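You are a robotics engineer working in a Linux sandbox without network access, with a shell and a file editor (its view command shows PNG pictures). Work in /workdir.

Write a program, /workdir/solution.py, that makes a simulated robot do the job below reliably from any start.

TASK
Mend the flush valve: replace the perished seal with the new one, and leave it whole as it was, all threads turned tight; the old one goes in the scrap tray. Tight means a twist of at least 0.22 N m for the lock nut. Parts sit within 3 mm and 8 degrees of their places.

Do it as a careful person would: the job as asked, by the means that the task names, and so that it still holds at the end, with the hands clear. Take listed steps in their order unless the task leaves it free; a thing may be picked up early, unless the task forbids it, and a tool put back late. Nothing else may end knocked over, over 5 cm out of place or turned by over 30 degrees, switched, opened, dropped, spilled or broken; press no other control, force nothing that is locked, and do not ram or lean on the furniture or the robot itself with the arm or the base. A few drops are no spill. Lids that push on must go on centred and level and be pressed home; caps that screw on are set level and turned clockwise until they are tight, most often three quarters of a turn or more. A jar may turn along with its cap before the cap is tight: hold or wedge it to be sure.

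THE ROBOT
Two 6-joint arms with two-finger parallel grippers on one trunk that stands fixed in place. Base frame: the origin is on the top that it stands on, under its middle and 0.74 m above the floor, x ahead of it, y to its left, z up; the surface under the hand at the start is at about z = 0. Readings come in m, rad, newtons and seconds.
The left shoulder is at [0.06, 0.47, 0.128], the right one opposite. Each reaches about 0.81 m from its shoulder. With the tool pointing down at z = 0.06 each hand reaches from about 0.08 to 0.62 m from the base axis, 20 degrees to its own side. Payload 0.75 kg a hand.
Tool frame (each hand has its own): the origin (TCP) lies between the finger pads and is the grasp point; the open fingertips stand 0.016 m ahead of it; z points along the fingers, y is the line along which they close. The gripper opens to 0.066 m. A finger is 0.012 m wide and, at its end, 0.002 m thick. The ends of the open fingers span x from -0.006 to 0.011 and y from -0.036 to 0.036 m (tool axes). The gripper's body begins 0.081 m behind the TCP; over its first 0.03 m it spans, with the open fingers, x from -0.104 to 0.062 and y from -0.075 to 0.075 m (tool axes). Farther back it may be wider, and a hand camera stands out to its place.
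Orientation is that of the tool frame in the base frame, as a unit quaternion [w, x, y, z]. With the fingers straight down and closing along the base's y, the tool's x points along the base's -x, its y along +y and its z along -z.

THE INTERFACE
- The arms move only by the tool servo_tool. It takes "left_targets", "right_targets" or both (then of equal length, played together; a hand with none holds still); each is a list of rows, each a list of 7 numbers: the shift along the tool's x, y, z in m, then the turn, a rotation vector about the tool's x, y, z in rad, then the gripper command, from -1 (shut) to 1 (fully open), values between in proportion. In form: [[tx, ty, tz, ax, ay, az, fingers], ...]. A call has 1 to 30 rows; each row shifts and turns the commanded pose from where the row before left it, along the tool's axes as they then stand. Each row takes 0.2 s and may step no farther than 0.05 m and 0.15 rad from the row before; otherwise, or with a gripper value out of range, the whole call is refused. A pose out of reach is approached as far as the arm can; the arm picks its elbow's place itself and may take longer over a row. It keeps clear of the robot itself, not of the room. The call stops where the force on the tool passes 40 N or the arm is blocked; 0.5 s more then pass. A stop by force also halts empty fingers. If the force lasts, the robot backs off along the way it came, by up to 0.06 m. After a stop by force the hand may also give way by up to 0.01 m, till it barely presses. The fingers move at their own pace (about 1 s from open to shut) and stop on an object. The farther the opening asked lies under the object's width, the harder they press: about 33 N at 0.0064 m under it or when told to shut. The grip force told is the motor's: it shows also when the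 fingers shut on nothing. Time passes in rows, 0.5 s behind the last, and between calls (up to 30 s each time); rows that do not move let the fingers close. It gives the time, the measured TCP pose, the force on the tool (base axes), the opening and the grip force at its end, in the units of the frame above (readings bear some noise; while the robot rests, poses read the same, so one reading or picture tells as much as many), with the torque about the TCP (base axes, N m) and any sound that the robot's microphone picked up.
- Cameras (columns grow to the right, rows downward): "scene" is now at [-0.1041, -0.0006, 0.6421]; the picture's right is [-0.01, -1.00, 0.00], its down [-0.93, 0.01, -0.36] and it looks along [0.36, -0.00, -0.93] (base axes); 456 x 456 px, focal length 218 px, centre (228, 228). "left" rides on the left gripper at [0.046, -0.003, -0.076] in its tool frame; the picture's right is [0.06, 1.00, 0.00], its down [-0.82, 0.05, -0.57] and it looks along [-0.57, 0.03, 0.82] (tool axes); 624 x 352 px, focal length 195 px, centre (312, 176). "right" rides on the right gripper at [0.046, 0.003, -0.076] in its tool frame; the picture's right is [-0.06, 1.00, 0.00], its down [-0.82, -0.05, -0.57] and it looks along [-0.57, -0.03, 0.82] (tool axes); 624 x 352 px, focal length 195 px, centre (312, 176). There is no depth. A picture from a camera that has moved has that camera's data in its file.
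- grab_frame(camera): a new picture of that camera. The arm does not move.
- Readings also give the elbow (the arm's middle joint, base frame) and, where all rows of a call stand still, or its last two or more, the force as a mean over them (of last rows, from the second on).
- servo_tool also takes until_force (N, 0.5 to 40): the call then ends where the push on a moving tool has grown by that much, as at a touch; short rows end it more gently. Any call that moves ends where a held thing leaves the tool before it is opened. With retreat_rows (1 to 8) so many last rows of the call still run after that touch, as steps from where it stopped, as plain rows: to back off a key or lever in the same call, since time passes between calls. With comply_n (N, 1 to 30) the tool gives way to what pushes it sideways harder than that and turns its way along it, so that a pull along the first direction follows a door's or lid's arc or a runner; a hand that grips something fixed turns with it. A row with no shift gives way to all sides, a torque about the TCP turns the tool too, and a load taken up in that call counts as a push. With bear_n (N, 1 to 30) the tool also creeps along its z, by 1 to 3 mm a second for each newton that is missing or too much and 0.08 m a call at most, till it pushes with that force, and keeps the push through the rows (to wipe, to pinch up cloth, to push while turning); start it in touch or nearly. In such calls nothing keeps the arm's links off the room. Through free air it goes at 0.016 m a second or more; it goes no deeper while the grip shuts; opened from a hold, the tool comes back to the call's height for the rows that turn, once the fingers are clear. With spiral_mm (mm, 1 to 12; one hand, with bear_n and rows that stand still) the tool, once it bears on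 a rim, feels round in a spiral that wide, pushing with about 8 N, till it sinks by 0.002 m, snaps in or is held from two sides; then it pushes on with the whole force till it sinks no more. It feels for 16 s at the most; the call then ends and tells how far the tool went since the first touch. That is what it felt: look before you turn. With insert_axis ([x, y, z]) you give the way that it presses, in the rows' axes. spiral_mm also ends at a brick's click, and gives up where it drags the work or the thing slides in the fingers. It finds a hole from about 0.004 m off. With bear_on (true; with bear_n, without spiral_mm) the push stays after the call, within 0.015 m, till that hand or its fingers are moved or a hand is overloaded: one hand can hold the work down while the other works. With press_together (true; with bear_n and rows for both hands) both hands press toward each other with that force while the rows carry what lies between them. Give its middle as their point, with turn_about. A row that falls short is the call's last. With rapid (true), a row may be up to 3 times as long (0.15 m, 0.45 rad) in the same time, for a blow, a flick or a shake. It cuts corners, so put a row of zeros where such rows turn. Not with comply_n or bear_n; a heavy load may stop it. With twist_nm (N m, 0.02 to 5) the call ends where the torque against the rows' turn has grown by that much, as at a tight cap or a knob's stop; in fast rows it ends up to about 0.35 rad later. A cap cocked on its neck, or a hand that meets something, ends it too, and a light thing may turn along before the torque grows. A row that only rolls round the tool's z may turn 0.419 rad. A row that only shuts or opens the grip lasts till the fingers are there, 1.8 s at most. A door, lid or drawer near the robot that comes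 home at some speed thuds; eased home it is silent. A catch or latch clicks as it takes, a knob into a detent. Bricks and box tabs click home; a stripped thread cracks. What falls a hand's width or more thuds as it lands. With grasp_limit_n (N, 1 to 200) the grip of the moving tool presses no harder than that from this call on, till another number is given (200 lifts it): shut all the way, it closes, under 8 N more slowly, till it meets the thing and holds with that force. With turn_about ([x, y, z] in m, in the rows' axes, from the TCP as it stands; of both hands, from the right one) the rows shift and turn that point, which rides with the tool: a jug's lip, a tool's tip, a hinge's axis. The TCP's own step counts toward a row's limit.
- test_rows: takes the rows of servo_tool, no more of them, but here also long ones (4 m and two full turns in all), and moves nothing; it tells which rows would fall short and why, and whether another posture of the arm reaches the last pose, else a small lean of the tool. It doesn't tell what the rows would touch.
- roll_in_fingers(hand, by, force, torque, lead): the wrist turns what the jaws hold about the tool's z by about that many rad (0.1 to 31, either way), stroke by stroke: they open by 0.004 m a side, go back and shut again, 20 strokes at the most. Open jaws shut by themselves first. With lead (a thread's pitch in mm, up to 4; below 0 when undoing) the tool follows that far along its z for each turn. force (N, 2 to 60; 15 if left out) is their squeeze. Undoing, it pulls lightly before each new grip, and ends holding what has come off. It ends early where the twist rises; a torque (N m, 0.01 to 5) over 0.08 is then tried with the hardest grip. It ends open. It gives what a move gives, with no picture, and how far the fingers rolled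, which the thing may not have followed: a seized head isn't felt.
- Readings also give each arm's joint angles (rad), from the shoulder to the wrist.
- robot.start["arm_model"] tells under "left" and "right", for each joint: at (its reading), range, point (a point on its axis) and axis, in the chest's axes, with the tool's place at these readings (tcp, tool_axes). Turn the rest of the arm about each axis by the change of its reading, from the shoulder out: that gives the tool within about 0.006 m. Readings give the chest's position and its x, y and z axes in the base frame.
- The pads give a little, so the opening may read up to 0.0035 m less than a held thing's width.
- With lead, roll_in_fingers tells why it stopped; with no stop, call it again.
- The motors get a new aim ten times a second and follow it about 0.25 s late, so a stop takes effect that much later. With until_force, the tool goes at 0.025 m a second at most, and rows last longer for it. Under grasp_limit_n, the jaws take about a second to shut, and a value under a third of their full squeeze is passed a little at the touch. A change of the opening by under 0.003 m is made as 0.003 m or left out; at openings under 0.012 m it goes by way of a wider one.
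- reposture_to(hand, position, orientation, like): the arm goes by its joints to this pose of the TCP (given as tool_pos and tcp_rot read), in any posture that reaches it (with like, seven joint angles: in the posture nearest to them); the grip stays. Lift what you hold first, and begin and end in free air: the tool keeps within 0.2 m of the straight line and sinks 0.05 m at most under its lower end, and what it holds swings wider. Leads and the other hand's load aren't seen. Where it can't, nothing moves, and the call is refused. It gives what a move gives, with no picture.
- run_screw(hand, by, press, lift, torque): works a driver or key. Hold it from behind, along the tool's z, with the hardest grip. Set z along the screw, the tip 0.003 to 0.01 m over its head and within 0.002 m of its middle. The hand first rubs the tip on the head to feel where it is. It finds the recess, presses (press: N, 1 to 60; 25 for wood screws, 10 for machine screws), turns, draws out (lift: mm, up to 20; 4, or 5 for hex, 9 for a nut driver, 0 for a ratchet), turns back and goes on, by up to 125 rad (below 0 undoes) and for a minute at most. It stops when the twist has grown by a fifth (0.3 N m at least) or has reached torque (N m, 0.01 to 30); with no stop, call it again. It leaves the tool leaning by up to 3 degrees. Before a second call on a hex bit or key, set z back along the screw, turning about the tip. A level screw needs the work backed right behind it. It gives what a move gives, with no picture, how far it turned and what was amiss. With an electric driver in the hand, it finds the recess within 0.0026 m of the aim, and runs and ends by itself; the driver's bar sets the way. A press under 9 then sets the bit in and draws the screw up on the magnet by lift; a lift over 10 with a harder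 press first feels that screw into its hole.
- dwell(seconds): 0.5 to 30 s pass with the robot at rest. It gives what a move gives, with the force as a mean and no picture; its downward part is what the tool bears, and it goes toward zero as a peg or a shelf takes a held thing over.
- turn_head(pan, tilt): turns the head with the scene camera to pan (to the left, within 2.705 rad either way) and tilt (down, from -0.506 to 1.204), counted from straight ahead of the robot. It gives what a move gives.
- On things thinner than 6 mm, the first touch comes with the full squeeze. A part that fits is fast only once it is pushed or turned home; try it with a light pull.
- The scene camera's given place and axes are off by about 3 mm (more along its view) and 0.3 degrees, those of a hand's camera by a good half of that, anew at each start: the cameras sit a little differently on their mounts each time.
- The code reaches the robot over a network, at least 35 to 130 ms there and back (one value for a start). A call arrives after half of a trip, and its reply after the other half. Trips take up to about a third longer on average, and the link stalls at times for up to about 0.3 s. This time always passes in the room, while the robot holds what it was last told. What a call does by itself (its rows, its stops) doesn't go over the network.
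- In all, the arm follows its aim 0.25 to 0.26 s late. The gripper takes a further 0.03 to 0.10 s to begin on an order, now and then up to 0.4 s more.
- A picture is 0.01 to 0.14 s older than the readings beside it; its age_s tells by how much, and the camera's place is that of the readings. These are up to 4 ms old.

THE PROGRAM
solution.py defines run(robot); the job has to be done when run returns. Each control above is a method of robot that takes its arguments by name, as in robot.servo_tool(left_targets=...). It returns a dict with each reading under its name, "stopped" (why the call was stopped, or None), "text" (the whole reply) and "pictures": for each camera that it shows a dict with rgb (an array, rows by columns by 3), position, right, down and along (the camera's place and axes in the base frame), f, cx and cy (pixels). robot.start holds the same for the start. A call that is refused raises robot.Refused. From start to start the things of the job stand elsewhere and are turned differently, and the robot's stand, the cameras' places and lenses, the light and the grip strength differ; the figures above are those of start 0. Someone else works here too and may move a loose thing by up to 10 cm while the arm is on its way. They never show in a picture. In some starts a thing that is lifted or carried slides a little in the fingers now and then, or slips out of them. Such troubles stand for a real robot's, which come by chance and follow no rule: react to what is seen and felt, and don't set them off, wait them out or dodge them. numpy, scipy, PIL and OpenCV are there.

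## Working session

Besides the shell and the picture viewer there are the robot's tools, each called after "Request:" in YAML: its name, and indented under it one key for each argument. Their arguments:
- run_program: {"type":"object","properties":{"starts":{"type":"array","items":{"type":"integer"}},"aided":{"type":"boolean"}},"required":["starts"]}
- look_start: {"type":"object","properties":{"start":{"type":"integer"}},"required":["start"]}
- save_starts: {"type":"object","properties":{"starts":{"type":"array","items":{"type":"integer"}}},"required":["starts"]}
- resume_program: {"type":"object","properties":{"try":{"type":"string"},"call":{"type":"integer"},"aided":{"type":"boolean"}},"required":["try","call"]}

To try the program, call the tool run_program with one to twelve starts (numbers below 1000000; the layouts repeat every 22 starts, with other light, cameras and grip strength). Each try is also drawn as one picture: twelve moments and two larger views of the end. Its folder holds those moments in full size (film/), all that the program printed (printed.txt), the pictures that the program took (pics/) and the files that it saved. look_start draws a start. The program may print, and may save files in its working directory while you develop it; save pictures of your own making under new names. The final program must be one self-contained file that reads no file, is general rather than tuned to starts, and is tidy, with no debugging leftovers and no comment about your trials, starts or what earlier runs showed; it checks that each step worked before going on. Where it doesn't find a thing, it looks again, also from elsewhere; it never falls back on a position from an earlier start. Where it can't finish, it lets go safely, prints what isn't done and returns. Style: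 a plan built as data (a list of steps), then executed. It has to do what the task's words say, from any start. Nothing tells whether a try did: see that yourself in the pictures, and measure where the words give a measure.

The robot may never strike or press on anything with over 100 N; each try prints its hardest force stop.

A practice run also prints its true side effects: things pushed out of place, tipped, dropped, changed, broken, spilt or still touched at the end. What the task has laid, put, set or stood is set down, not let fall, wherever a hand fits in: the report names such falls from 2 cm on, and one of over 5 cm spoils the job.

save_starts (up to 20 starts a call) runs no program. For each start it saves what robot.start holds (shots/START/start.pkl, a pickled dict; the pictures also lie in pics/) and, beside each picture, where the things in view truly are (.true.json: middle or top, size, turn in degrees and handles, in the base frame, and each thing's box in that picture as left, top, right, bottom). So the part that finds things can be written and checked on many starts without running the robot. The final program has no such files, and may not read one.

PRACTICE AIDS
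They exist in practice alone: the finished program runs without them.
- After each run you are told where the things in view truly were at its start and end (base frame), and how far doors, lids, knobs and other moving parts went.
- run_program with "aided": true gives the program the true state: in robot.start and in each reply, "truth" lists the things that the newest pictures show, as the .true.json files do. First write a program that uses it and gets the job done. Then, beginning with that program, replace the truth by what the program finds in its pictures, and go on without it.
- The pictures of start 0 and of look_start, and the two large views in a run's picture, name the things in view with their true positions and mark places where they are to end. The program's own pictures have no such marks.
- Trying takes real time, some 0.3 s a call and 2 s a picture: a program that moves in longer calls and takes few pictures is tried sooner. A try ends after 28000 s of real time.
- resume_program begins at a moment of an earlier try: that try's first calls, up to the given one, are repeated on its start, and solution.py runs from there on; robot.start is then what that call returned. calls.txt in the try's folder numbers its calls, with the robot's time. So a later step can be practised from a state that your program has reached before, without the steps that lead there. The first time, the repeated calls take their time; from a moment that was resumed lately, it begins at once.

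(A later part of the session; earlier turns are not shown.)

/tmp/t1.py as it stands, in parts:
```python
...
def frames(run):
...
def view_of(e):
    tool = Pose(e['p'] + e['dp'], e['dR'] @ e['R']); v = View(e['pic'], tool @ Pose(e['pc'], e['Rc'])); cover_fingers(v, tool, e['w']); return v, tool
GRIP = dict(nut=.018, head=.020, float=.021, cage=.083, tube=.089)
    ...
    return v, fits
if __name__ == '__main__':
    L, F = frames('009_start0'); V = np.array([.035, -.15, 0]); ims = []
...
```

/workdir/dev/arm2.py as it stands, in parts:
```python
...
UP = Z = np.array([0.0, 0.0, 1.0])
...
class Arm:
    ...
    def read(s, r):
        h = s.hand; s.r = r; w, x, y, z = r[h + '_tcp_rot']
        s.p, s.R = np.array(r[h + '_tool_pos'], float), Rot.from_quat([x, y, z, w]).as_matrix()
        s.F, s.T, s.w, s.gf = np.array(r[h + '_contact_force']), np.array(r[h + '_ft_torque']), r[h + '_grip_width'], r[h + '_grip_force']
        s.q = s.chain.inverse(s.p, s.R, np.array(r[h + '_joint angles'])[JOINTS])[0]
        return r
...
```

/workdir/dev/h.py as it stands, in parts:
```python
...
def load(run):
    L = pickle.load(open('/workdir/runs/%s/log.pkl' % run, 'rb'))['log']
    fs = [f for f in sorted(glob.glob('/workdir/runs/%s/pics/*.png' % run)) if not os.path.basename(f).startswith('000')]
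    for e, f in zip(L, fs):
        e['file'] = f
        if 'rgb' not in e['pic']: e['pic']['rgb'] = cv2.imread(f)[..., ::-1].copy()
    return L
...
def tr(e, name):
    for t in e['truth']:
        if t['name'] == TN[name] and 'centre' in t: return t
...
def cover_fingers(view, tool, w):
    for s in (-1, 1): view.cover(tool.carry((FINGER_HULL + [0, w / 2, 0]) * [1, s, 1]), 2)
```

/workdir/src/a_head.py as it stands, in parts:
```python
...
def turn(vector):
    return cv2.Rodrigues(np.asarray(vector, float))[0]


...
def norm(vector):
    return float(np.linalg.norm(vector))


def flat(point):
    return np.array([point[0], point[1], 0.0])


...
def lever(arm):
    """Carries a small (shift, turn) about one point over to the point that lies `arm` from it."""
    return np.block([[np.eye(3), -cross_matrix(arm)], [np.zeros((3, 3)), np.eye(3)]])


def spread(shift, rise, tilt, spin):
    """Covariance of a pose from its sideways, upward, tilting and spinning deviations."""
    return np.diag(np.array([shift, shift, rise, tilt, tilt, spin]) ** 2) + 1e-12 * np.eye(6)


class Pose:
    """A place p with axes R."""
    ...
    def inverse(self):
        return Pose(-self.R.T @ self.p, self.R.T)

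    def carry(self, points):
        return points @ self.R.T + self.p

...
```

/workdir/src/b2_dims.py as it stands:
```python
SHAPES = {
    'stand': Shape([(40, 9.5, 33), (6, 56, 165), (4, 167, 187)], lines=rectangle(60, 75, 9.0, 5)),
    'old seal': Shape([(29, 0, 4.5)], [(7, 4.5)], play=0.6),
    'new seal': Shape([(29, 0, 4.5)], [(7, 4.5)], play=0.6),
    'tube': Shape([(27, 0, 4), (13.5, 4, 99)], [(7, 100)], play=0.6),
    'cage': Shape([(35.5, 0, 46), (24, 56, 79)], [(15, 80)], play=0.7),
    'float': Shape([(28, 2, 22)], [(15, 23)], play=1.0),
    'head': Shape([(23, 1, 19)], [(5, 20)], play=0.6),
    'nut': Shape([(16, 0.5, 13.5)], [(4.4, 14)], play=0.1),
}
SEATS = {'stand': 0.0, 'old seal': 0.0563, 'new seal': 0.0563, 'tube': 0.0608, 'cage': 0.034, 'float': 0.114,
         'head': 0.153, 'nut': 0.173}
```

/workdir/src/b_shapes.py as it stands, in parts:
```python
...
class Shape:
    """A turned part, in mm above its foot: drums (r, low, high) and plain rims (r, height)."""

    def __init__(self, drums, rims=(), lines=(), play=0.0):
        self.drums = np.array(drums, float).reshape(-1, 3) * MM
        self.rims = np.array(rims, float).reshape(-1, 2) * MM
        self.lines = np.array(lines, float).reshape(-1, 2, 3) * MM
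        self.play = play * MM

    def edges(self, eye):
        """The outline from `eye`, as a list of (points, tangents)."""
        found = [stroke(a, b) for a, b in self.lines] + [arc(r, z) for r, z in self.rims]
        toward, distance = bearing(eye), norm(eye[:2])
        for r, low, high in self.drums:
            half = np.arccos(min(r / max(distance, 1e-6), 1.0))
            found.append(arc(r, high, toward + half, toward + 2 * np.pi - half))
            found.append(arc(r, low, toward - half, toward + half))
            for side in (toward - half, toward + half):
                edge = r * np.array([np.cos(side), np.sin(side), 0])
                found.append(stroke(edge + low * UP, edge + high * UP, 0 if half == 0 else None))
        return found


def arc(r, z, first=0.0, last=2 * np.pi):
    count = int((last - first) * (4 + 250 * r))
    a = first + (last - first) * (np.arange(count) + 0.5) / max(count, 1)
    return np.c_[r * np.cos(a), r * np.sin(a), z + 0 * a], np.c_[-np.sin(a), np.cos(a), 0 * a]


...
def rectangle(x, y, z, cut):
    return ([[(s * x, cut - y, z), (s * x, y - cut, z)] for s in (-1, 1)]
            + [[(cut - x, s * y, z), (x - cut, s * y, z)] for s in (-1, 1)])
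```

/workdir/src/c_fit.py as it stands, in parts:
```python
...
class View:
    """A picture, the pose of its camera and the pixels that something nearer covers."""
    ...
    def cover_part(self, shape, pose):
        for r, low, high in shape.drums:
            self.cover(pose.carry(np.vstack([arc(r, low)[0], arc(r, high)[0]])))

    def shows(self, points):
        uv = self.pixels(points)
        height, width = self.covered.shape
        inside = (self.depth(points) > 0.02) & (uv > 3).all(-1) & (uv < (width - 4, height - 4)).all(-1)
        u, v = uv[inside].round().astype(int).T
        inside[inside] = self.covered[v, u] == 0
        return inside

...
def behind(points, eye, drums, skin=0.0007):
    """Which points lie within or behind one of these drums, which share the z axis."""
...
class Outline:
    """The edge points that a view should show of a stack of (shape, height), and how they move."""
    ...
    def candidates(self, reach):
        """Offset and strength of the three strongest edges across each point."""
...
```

View /tmp/a.png

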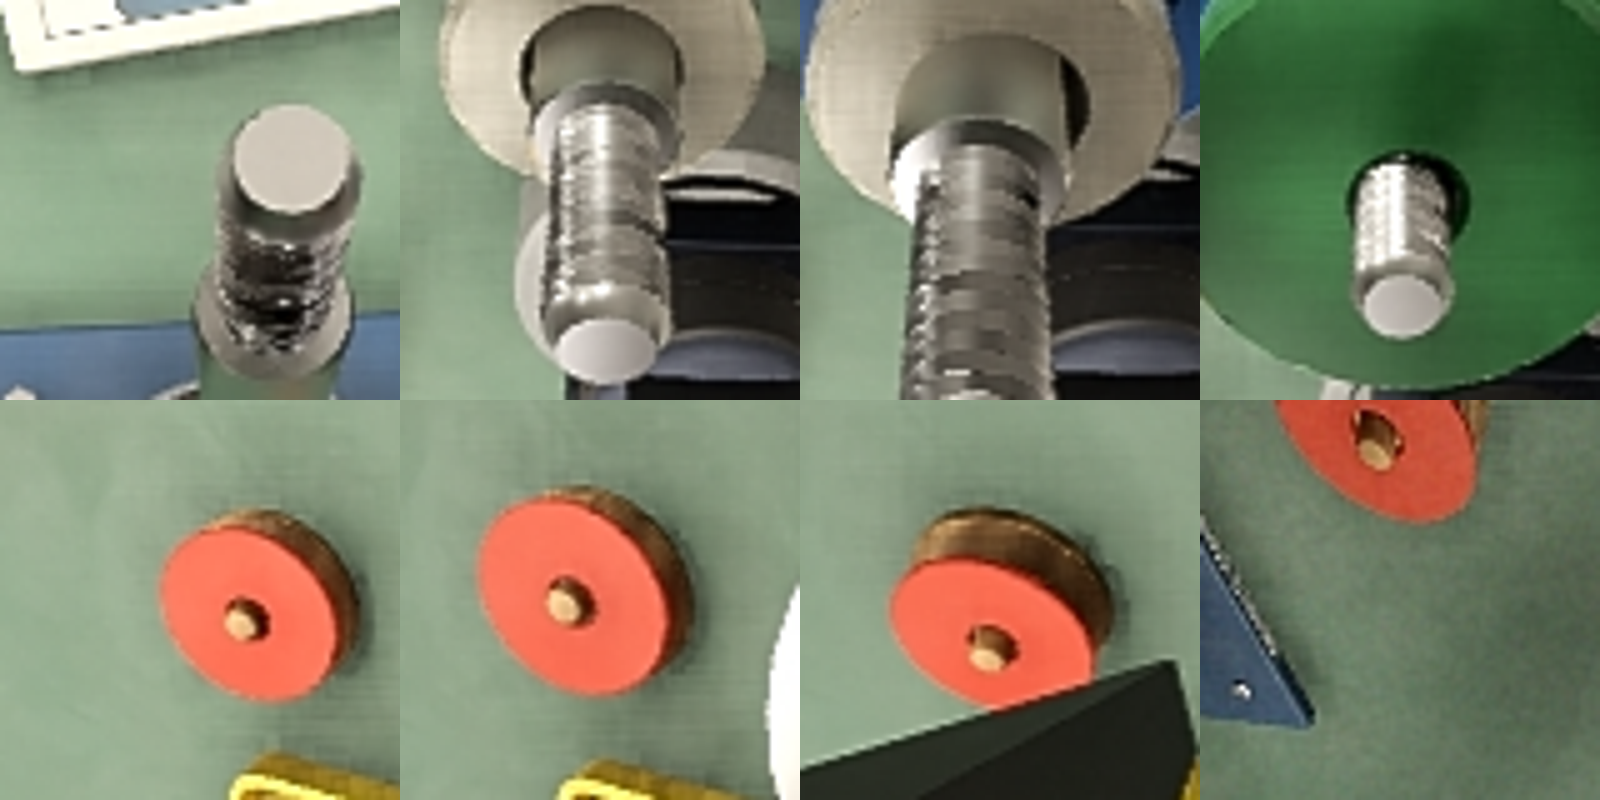

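```bash
cd /workdir; python3 - <<'E'
s=open('src/b_shapes.py').read()
s=s.replace("def __init__(self, drums, rims=(), lines=(), play=0.0):","def __init__(self, drums, rims=(), lines=(), studs=(), play=0.0):")
s=s.replace("        self.play = play * MM\n","        self.studs = np.array(studs, float).reshape(-1, 4) * MM\n        self.play = play * MM\n")
s=s.replace("        toward, distance =","        found += [(arc(r, z)[0] + (x, y, 0), arc(r, z)[1]) for x, y, r, z in self.studs]\n        toward, distance =")
open('src/b_shapes.py','w').write(s)
s=open('src/b2_dims.py').read()
s=s.replace("Shape([(40, 9.5, 33), (6, 56, 165), (4, 167, 187)], lines=rectangle(60, 75, 9.0, 5))","Shape([(40, 9.5, 33), (5.6, 56, 165), (3.9, 167, 185)], [(2.7, 188)], rectangle(60, 75, 9.0, 5),\n                   [(x, y, 3.5, 11.5) for x in (-40.8, 40.8) for y in (-51, 51)])")
open('src/b2_dims.py','w').write(s)
E
cat > /tmp/t3.py <<'E'
exec(open('/tmp/t1.py').read().split("if __name__")[0])
SHAPES['new seal'] = SHAPES['old seal']
FR = []
for s in (0, 3, 10, 12):
    L, F = frames('009_start%d' % s)
    for e in F:
        t = tr(e, 'stand')
        if t is None: continue
        e['V'] = Pose(flat(t['centre']), turn([0, 0, (t['yaw'] - 90) * DEG])); e['s'] = s; FR.append(e)
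def fit_frame(e):
    v, tool = view_of(e); fits = []
    if e['held']:
        st = [(SHAPES[e['held']], 0)]
        fh = Fit(v, st, Pose(tool.p - GRIP[e['held']] * UP), spread(.004, .004, 3 * DEG, 0)); fits.append((fh, st, [e['held']], spread(.004, .004, 3 * DEG, 0)))
        v.cover_part(SHAPES[e['held']], fh.pose)
    names = ['stand'] + e['on']; stack = [(SHAPES[n], SEATS[n]) for n in names]
    V0 = np.array({0: [.035, -.15, 0], 3: [.085, -.15, 0], 10: [.135, -.15, 0], 12: [.135, -.1, 0]}[e['s']])
    A = lever(V0 - tool.p); C = A @ spread(.004, .004, 1.5 * DEG, 2 * DEG) @ A.T
    fits.append((Fit(v, stack, e.get('last', Pose(V0)), C), stack, names, C))
    if fits[-1][0].overall > .75: e['last'] = fits[-1][0].pose
    return v, fits
def tags(name):
    sh = SHAPES[name]; T = [(('lx' if k < 2 else 'ly'), 'lz') for k in range(len(sh.lines))] + [('R%d' % k, 'Z%d' % k) for k in range(len(sh.rims))] + [('sr', 'sz')] * len(sh.studs)
    for k in range(len(sh.drums)): T += [('r%d' % k, 'h%d' % k), ('r%d' % k, 'l%d' % k), ('r%d' % k, None), ('r%d' % k, None)]
    return [(name, a, b) for a, b in T]
KEYS = sorted({(n, k) for n in SHAPES if n != 'new seal' for t in tags(n) for k in t[1:] if k} | {('stand', 'sx'), ('stand', 'sy')}); IX = {k: i for i, k in enumerate(KEYS)}
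tot = np.zeros(len(KEYS))
sig = np.array([.0015 if k[1][0] in 'rRs' else .002 for k in KEYS])
for k, s_ in {('nut', 'r0'): .0001, ('head', 'r0'): .0001, ('float', 'r0'): .0001, ('cage', 'r0'): .0002, ('old seal', 'r0'): .0001, ('tube', 'r0'): .0002, ('stand', 'lx'): .0003, ('stand', 'ly'): .0003, ('stand', 'Z0'): .0002, ('nut', 'Z0'): .0002, ('head', 'Z0'): .0003, ('cage', 'Z0'): .0003, ('tube', 'Z0'): .0003, ('old seal', 'h0'): .0002, ('old seal', 'l0'): .0003, ('old seal', 'Z0'): .0003, ('float', 'Z0'): .0006, ('stand', 'lz'): .001}.items(): sig[IX[k]] = s_
for it in range(4):
    H = np.diag(1 / sig ** 2); g = -tot / sig ** 2; ov = []; sup = {}
    for e in FR:
        v, fits = fit_frame(e)
        for f, stack, names, C in fits:
            if f.overall < .7: continue
            ov.append(f.overall)
            o, miss, st, found, step = f.debug; TG = sum([tags(n) for n in names], [])
            eye = f.pose.R.T @ (v.camera.p - f.pose.p)
            # rebuild local points
            o2 = Outline(v, stack, f.pose); pl, stn = o2.candidates(3); pk = np.argmax(np.sqrt(stn) * np.exp(-2 * (pl / 1.5) ** 2), 1); r = pl[np.arange(o2.count), pk]; sn = stn[np.arange(o2.count), pk]
            edges = [(p + z * UP, t) for sh, z in stack for p, t in sh.edges(eye - z * UP)]
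            loc = np.vstack([x[0] for x in edges]); tan = np.vstack([x[1] for x in edges])
            keep = v.shows(f.pose.carry(loc)) & ~behind(loc, eye, np.vstack([sh.drums + (0, z, z) for sh, z in stack])); loc = loc[keep]; tan = tan[keep]
            pull = o2.slope[:, :3] @ f.pose.R; D = np.zeros((o2.count, len(KEYS)))
            for ed in np.unique(o2.edge):
                m = o2.edge == ed; n, a, b = TG[ed]; P = loc[m]
                sup.setdefault((n, a, b), []).append(((abs(r[m]) < 1) & (sn[m] > 0)).mean())
                if a == 'lx': D[m, IX[n, a]] = pull[m, 0] * np.sign(P[:, 0])
                elif a == 'ly': D[m, IX[n, a]] = pull[m, 1] * np.sign(P[:, 1])
                elif a == 'sr':
                    D[m, IX[n, a]] = (pull[m] * np.cross(tan[m], UP)).sum(1); D[m, IX[n, 'sx']] = pull[m, 0] * np.sign(P[:, 0]); D[m, IX[n, 'sy']] = pull[m, 1] * np.sign(P[:, 1])
                else: D[m, IX[n, a]] = (pull[m, :2] * P[:, :2]).sum(1) / np.linalg.norm(P[:, :2], axis=1)
                if b: D[m, IX[n, b]] = pull[m, 2]
            cols = [o2.slope] + [o2.slope[:, :2] * (o2.piece == k)[:, None] for k in range(1, len(stack))]; eds = np.unique(o2.edge)
            J = np.hstack(cols + [o2.edge[:, None] == eds]); S = block_diag(np.linalg.inv(C), np.diag(1 / np.r_[np.full(2 * len(stack) - 2, .0007), np.full(len(eds), .2)] ** 2))
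            w = np.minimum(sn / 10, 1) * np.maximum(1 - (r / 2.2) ** 2, 0) ** 2 / .25
            Ai = np.linalg.inv(J.T @ (J * w[:, None]) + S); B = D.T @ (J * w[:, None])
            H += (D.T @ (D * w[:, None]) - B @ Ai @ B.T) * .2; g += (D.T @ (w * r) - B @ Ai @ (J.T @ (w * r))) * .2
    d = np.linalg.solve(H, g); tot += d; print(it, len(ov), np.mean(ov), abs(d).max() * 1e3)
    for (n, k), x in zip(KEYS, d):
        sh = SHAPES[n]
        if k == 'lx': sh.lines[:2, :, 0] += np.sign(sh.lines[:2, :, 0]) * x
        elif k == 'ly': sh.lines[2:, :, 1] += np.sign(sh.lines[2:, :, 1]) * x
        elif k == 'lz': sh.lines[:, :, 2] += x
        elif k in ('sx', 'sy'): i = 'xy'.index(k[1]); sh.studs[:, i] += np.sign(sh.studs[:, i]) * x
        elif k in ('sr', 'sz'): sh.studs[:, 2 + 'rz'.index(k[1])] += x
        elif k[0] in 'RZ': sh.rims[int(k[1]), 'RZ'.index(k[0])] += x
        else: sh.drums[int(k[1]), 'rlh'.index(k[0])] += x
for n, sh in SHAPES.items(): print(n, (sh.drums * 1e3).round(2).tolist(), (sh.rims * 1e3).round(2).tolist())
print(SHAPES['stand'].lines[[1, 3], 0] * 1e3, SHAPES['stand'].studs[-1] * 1e3)
print({k: round(float(np.mean(v)), 2) for k, v in sup.items()})
E
time python3 /tmp/t3.py
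```

```text
Traceback (most recent call last):
  File "/tmp/t3.py", line 40, in <module>
    o2 = Outline(v, stack, f.pose); pl, stn = o2.candidates(3); pk = np.argmax(np.sqrt(stn) * np.exp(-2 * (pl / 1.5) ** 2), 1); r = pl[np.arange(o2.count), pk]; sn = stn[np.arange(o2.count), pk]
                                              ~~~~~~~~~~~~~^^^
  File "<string>", line 98, in candidates
  File "<string>", line 93, in contrast
  File "<string>", line 93, in <genexpr>
  File "<string>", line 44, in sample
cv2.error: OpenCV(4.12.0) /io/opencv/modules/imgproc/src/imgwarp.cpp:1703: error: (-215:Assertion failed) !_map1.empty() in function 'remap'


real	0m3.034s
user	0m2.930s
sys	0m0.275s
```

```bash
cd /workdir; python3 - <<'E'
s=open('/tmp/t3.py').read()
s=s.replace("        v.cover_part(SHAPES[e['held']], fh.pose)","        fh.cov0 = v.covered.copy(); v.cover_part(SHAPES[e['held']], fh.pose)")
s=s.replace("    if fits[-1][0].overall > .75","    fits[-1][0].cov0 = v.covered.copy()\n    if fits[-1][0].overall > .75")
s=s.replace("            ov.append(f.overall)","            ov.append(f.overall); v.covered = f.cov0")
open('/tmp/t3.py','w').write(s)
E
time python3 /tmp/t3.py
```

```text
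0 227 0.9099442473218099 3.0570189350631836
1 232 0.9220895678551237 1.1448510289776814
2 234 0.9249622405293254 1.2155892510445951
3 232 0.929634676541569 0.7824573479556923
stand [[40.05, 12.22, 30.47], [6.01, 56.0, 165.34], [3.85, 167.17, 186.3]] [[3.09, 188.18]]
old seal [[28.78, -0.02, 4.09]] [[6.61, 5.03]]
new seal [[28.78, -0.02, 4.09]] [[6.61, 5.03]]
tube [[27.51, -1.32, 1.95], [13.63, 6.32, 98.65]] [[6.78, 99.75]]
cage [[35.9, 3.82, 47.34], [24.03, 51.77, 79.03]] [[14.49, 79.84]]
float [[27.97, 2.09, 22.38]] [[14.54, 22.48]]
head [[22.98, -0.29, 18.9]] [[5.32, 19.96]]
nut [[16.1, 0.94, 13.4]] [[4.63, 14.05]]
[[ 60.24 -70.    11.91]
 [-55.    74.47  11.91]] [40.55 50.8   3.28 14.26]
{('stand', 'lx', 'lz'): 0.98, ('stand', 'ly', 'lz'): 0.96, ('stand', 'R0', 'Z0'): 0.92, ('stand', 'sr', 'sz'): 0.99, ('stand', 'r0', 'h0'): 0.88, ('stand', 'r0', 'l0'): 0.87, ('stand', 'r0', None): 0.87, ('stand', 'r2', 'h2'): 0.77, ('nut', 'R0', 'Z0'): 0.95, ('nut', 'r0', 'h0'): 0.97, ('nut', 'r0', 'l0'): 0.99, ('nut', 'r0', None): 0.97, ('head', 'r0', 'h0'): 0.91, ('head', 'r0', 'l0'): 0.96, ('head', 'r0', None): 0.94, ('float', 'r0', 'h0'): 0.76, ('float', 'r0', 'l0'): 0.83, ('float', 'r0', None): 0.81, ('cage', 'r0', 'h0'): 0.88, ('cage', 'r0', 'l0'): 0.83, ('cage', 'r0', None): 0.81, ('cage', 'r1', 'l1'): 0.53, ('stand', 'r2', None): 0.91, ('head', 'R0', 'Z0'): 0.9, ('float', 'R0', 'Z0'): 0.8, ('cage', 'r1', None): 0.48, ('tube', 'r1', None): 0.8, ('stand', 'r1', 'h1'): 0.74, ('stand', 'r1', None): 0.85, ('stand', 'r2', 'l2'): 0.78, ('tube', 'R0', 'Z0'): 0.88, ('tube', 'r1', 'h1'): 0.83, ('cage', 'R0', 'Z0'): 0.88, ('cage', 'r1', 'h1'): 0.61, ('tube', 'r0', 'h0'): 0.99, ('tube', 'r1', 'l1'): 0.38, ('old seal', 'r0', 'h0'): 0.78, ('tube', 'r0', 'l0'): 0.88, ('old seal', 'r0', 'l0'):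 0.69, ('old seal', 'r0', None): 0.73, ('old seal', 'R0', 'Z0'): 0.79}
real	1m9.061s
user	1m57.397s
sys	0m0.432s
```

```bash
cd /workdir; cat > src/b2_dims.py <<'E'
SHAPES = {
    'stand': Shape([(40, 12.3, 30.5), (6, 56, 165.3), (3.85, 167, 186.3)], [(3.1, 188)], rectangle(60.1, 74.7, 11.8, 5),
                   [(x, y, 3.3, 14.3) for x in (-40.6, 40.6) for y in (-50.8, 50.8)]),
    'old seal': Shape([(28.85, 0.2, 4.2)], [(6.6, 4.6)], play=0.5),
    'new seal': Shape([(28.85, 0.2, 4.2)], [(6.6, 4.6)], play=0.5),
    'tube': Shape([(27.3, 0, 2.5), (13.6, 1, 98.8)], [(6.8, 99.8)], play=0.5),
    'cage': Shape([(35.8, 2, 47.3), (24, 44, 79)], [(14.5, 79.8)], play=0.6),
    'float': Shape([(28, 2.1, 22.2)], [(14.5, 22.5)], play=0.8),
    'head': Shape([(23, 0, 18.9)], [(5.3, 20)], play=0.7),
    'nut': Shape([(16.1, 0.9, 13.4)], [(4.6, 14)], play=0.1),
}
SEATS = {'stand': 0.0, 'old seal': 0.0563, 'new seal': 0.0563, 'tube': 0.0608, 'cage': 0.034, 'float': 0.114,
         'head': 0.153, 'nut': 0.173}
E
python3 /tmp/t3.py | head -15
cat > /tmp/t4.py <<'E'
exec(open('/tmp/t3.py').read().split("def tags")[0])
out = []
for e in FR:
    v, fits = fit_frame(e); f = fits[-1][0]
    out.append(dict(run='009_%d' % e['s'], s=e['s'], tag=e['tag'], q=e['q'], rel=f.pose.inverse() @ v.camera, cov=f.cov, Vt=e['V'], ov=f.overall, mount=Pose(e['pc'], e['Rc']), held=e['held'], fitpose=f.pose, cam=v.camera, tool=Pose(e['p'], e['R'])))
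for s in (0, 10, 12):
    D = pickle.load(open('/workdir/runs/005_start%d/log.pkl' % s, 'rb')); mount = [o['mount'] for o in out if o['s'] == s][0]; err = Pose()
    for e in D['log'][:24]:
        tool = Pose(e['p'], e['R']); v = View(e['pic'], tool @ mount); cover_fingers(v, tool, e['w'])
        stack = [(SHAPES[n], SEATS[n]) for n in ['stand'] + ORDER]; V0 = D['V']
        A = lever(V0 - tool.p); C = A @ spread(.005, .005, 2.5 * DEG, 2.5 * DEG) @ A.T
        f = Fit(v, stack, Pose(V0), C)
        out.append(dict(run='005_%d' % s, s=s, tag=str(e['tag']), q=np.array(e['q'])[[0, 1, 3, 4, 5, 6]] if len(e['q']) == 7 else e['q'], rel=f.pose.inverse() @ v.camera, cov=f.cov, Vt=Pose(V0), ov=f.overall, mount=mount, held=None, fitpose=f.pose, cam=v.camera, tool=tool))
def plain(o): return {k: (v.p, v.R) if isinstance(v, Pose) else v for k, v in o.items()}
pickle.dump([plain(o) for o in out], open('/tmp/poses.pkl', 'wb'))
print([round(o['ov'], 2) for o in out])
E
python3 /tmp/t4.py
```

```text
0 233 0.9376842934461149 0.8572588412827569
1 233 0.9401965457841215 0.3190079218754565
2 233 0.942010862862441 0.6020609542946069
3 233 0.9419415813693134 0.6851481050564097
stand [[39.98, 13.5, 31.34], [6.02, 56.0, 166.13], [3.8, 167.91, 186.98]] [[3.14, 187.98]]
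old seal [[28.71, 0.73, 3.72]] [[6.28, 4.82]]
new seal [[28.71, 0.73, 3.72]] [[6.28, 4.82]]
tube [[27.57, -1.05, 2.14], [13.69, 1.0, 98.7]] [[6.81, 99.79]]
cage [[36.0, 1.44, 47.23], [24.07, 44.0, 79.02]] [[14.52, 79.84]]
float [[28.0, 1.78, 22.14]] [[14.56, 22.14]]
head [[23.05, -0.29, 19.04]] [[5.42, 20.09]]
nut [[16.19, 0.82, 13.35]] [[4.66, 14.06]]
[[ 60.11 -69.7   13.08]
 [-55.1   74.27  13.08]] [40.43 50.67  3.27 15.4 ]
{('stand', 'lx', 'lz'): 0.97, ('stand', 'ly', 'lz'): 0.96, ('stand', 'R0', 'Z0'): 0.92, ('stand', 'sr', 'sz'): 0.99, ('stand', 'r0', 'h0'): 0.88, ('stand', 'r0', 'l0'): 0.89, ('stand', 'r0', None): 0.9, ('stand', 'r2', 'h2'): 0.85, ('nut', 'R0', 'Z0'): 0.95, ('nut', 'r0', 'h0'): 0.98, ('nut', 'r0', 'l0'): 0.98, ('nut', 'r0', None): 0.98, ('head', 'r0', 'h0'): 0.9, ('head', 'r0', 'l0'): 0.94, ('head', 'r0', None): 0.91, ('float', 'r0', 'h0'): 0.77, ('float', 'r0', 'l0'): 0.81, ('float', 'r0', None): 0.78, ('cage', 'r0', 'h0'): 0.89, ('cage', 'r0', 'l0'): 0.82, ('cage', 'r0', None): 0.83, ('stand', 'r2', None): 0.9, ('head', 'R0', 'Z0'): 0.88, ('float', 'R0', 'Z0'): 0.83, ('cage', 'r1', None): 0.44, ('tube', 'r1', None): 0.78, ('stand', 'r1', 'h1'): 0.74, ('stand', 'r1', None): 0.83, ('stand', 'r2', 'l2'): 0.87, ('tube', 'R0', 'Z0'): 0.87, ('tube', 'r1', 'h1'): 0.81, ('cage', 'R0', 'Z0'): 0.88, ('cage', 'r1', 'h1'): 0.6, ('tube', 'r0', 'h0'): 0.99, ('old seal', 'r0', 'h0'): 0.83, ('tube', 'r0', 'l0'): 0.91, ('old seal', 'r0', 'l0'): 0.7, ('old seal', 'R0', 'Z0'): 0.85}
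[np.float64(0.97), np.float64(0.97), np.float64(0.97), np.float64(0.97), np.float64(0.98), np.float64(0.99), np.float64(0.97), np.float64(0.96), np.float64(0.95), np.float64(0.98), np.float64(0.98), np.float64(0.98), np.float64(0.98), np.float64(0.96), np.float64(0.94), np.float64(0.89), np.float64(0.93), np.float64(0.93), np.float64(0.89), np.float64(0.9), np.float64(0.95), np.float64(0.9), np.float64(1.0), np.float64(1.0), np.float64(1.0), np.float64(0.97), np.float64(0.96), np.float64(0.93), np.float64(0.9), np.float64(0.98), np.float64(0.98), np.float64(0.98), np.float64(0.97), np.float64(0.97), np.float64(0.85), np.float64(0.98), np.float64(0.98), np.float64(0.97), np.float64(0.96), np.float64(0.94), np.float64(0.96), np.float64(0.94), np.float64(0.93), np.float64(0.92), np.float64(0.92), np.float64(0.91), np.float64(0.92), np.float64(0.88), np.float64(0.86), np.float64(0.94), np.float64(0.9), np.float64(0.96), np.float64(0.89), np.float64(0.89), np.float64(0.81), np.float64(0.76), np.float64(0.8), np.float64(0.84), np.float64(0.84), np.float64(0.9), np.float64(0.91), np.float64(0.99), np.float64(1.0), np.float64(0.97), np.float64(0.9), np.float64(0.96), np.float64(0.95), np.float64(0.91), np.float64(0.98), np.float64(0.97), np.float64(0.91), np.float64(0.95), np.float64(0.97), np.float64(0.85), np.float64(0.94), np.float64(0.88), np.float64(0.99), np.float64(0.97), np.float64(0.96), np.float64(0.94), np.float64(0.95), np.float64(0.63), np.float64(0.61), np.float64(0.93), np.float64(0.67), np.float64(0.72), np.float64(0.87), np.float64(0.93), np.float64(0.93), np.float64(0.93), np.float64(0.85), np.float64(0.93), np.float64(0.93), np.float64(0.85), np.float64(0.88), np.float64(0.93), np.float64(0.89), np.float64(0.72), np.float64(0.91), np.float64(0.9), np.float64(1.0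), np.float64(0.99), np.float64(1.0), np.float64(0.93), np.float64(0.96), np.float64(0.95), np.float64(0.91), np.float64(0.97), np.float64(0.94), np.float64(0.95), np.float64(0.98), np.float64(0.93), np.float64(0.79), np.float64(0.98), np.float64(0.98), np.float64(0.96), np.float64(0.96), np.float64(0.93), np.float64(0.93), np.float64(0.93), np.float64(0.93), np.float64(0.96), np.float64(0.96), np.float64(0.92), np.float64(0.87), np.float64(0.93), np.float64(0.94), np.float64(0.95), np.float64(0.95), np.float64(0.95), np.float64(0.93), np.float64(0.89), np.float64(0.88), np.float64(0.88), np.float64(0.9), np.float64(0.89), np.float64(0.83), np.float64(0.89), np.float64(0.89), np.float64(0.99), np.float64(1.0), np.float64(1.0), np.float64(0.87), np.float64(0.95), np.float64(0.89), np.float64(0.89), np.float64(0.96), np.float64(0.97), np.float64(0.96), np.float64(0.93), np.float64(0.95), np.float64(0.84), np.float64(0.97), np.float64(0.98), np.float64(0.98), np.float64(0.96), np.float64(0.98), np.float64(0.97), np.float64(0.95), np.float64(0.98), np.float64(0.97), np.float64(0.96), np.float64(0.97), np.float64(0.98), np.float64(0.97), np.float64(0.96), np.float64(0.98), np.float64(0.98), np.float64(0.97), np.float64(0.98), np.float64(0.99), np.float64(0.97), np.float64(0.94), np.float64(0.93), np.float64(0.96), np.float64(0.95), np.float64(0.93), np.float64(0.78), np.float64(0.85), np.float64(0.96), np.float64(0.93), np.float64(0.96), np.float64(0.95), np.float64(0.93), np.float64(0.93), np.float64(0.95), np.float64(0.95), np.float64(0.94), np.float64(0.97), np.float64(0.95), np.float64(0.97), np.float64(0.97), np.float64(0.96), np.float64(0.97), np.float64(1.0), np.float64(0.96), np.float64(0.93), np.float64(0.96), np.float64(0.91), np.float64(0.92), np.float64(0.87), np.float64(0.74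), np.float64(0.75), np.float64(0.95), np.float64(0.95), np.float64(0.95), np.float64(0.94), np.float64(0.96), np.float64(0.95), np.float64(0.94), np.float64(0.94), np.float64(0.92), np.float64(0.94), np.float64(0.95), np.float64(0.95), np.float64(0.95), np.float64(0.93), np.float64(0.95), np.float64(0.99), np.float64(0.95), np.float64(0.92), np.float64(0.93), np.float64(0.91), np.float64(0.92), np.float64(0.88), np.float64(0.75), np.float64(0.76), np.float64(0.94)]
```

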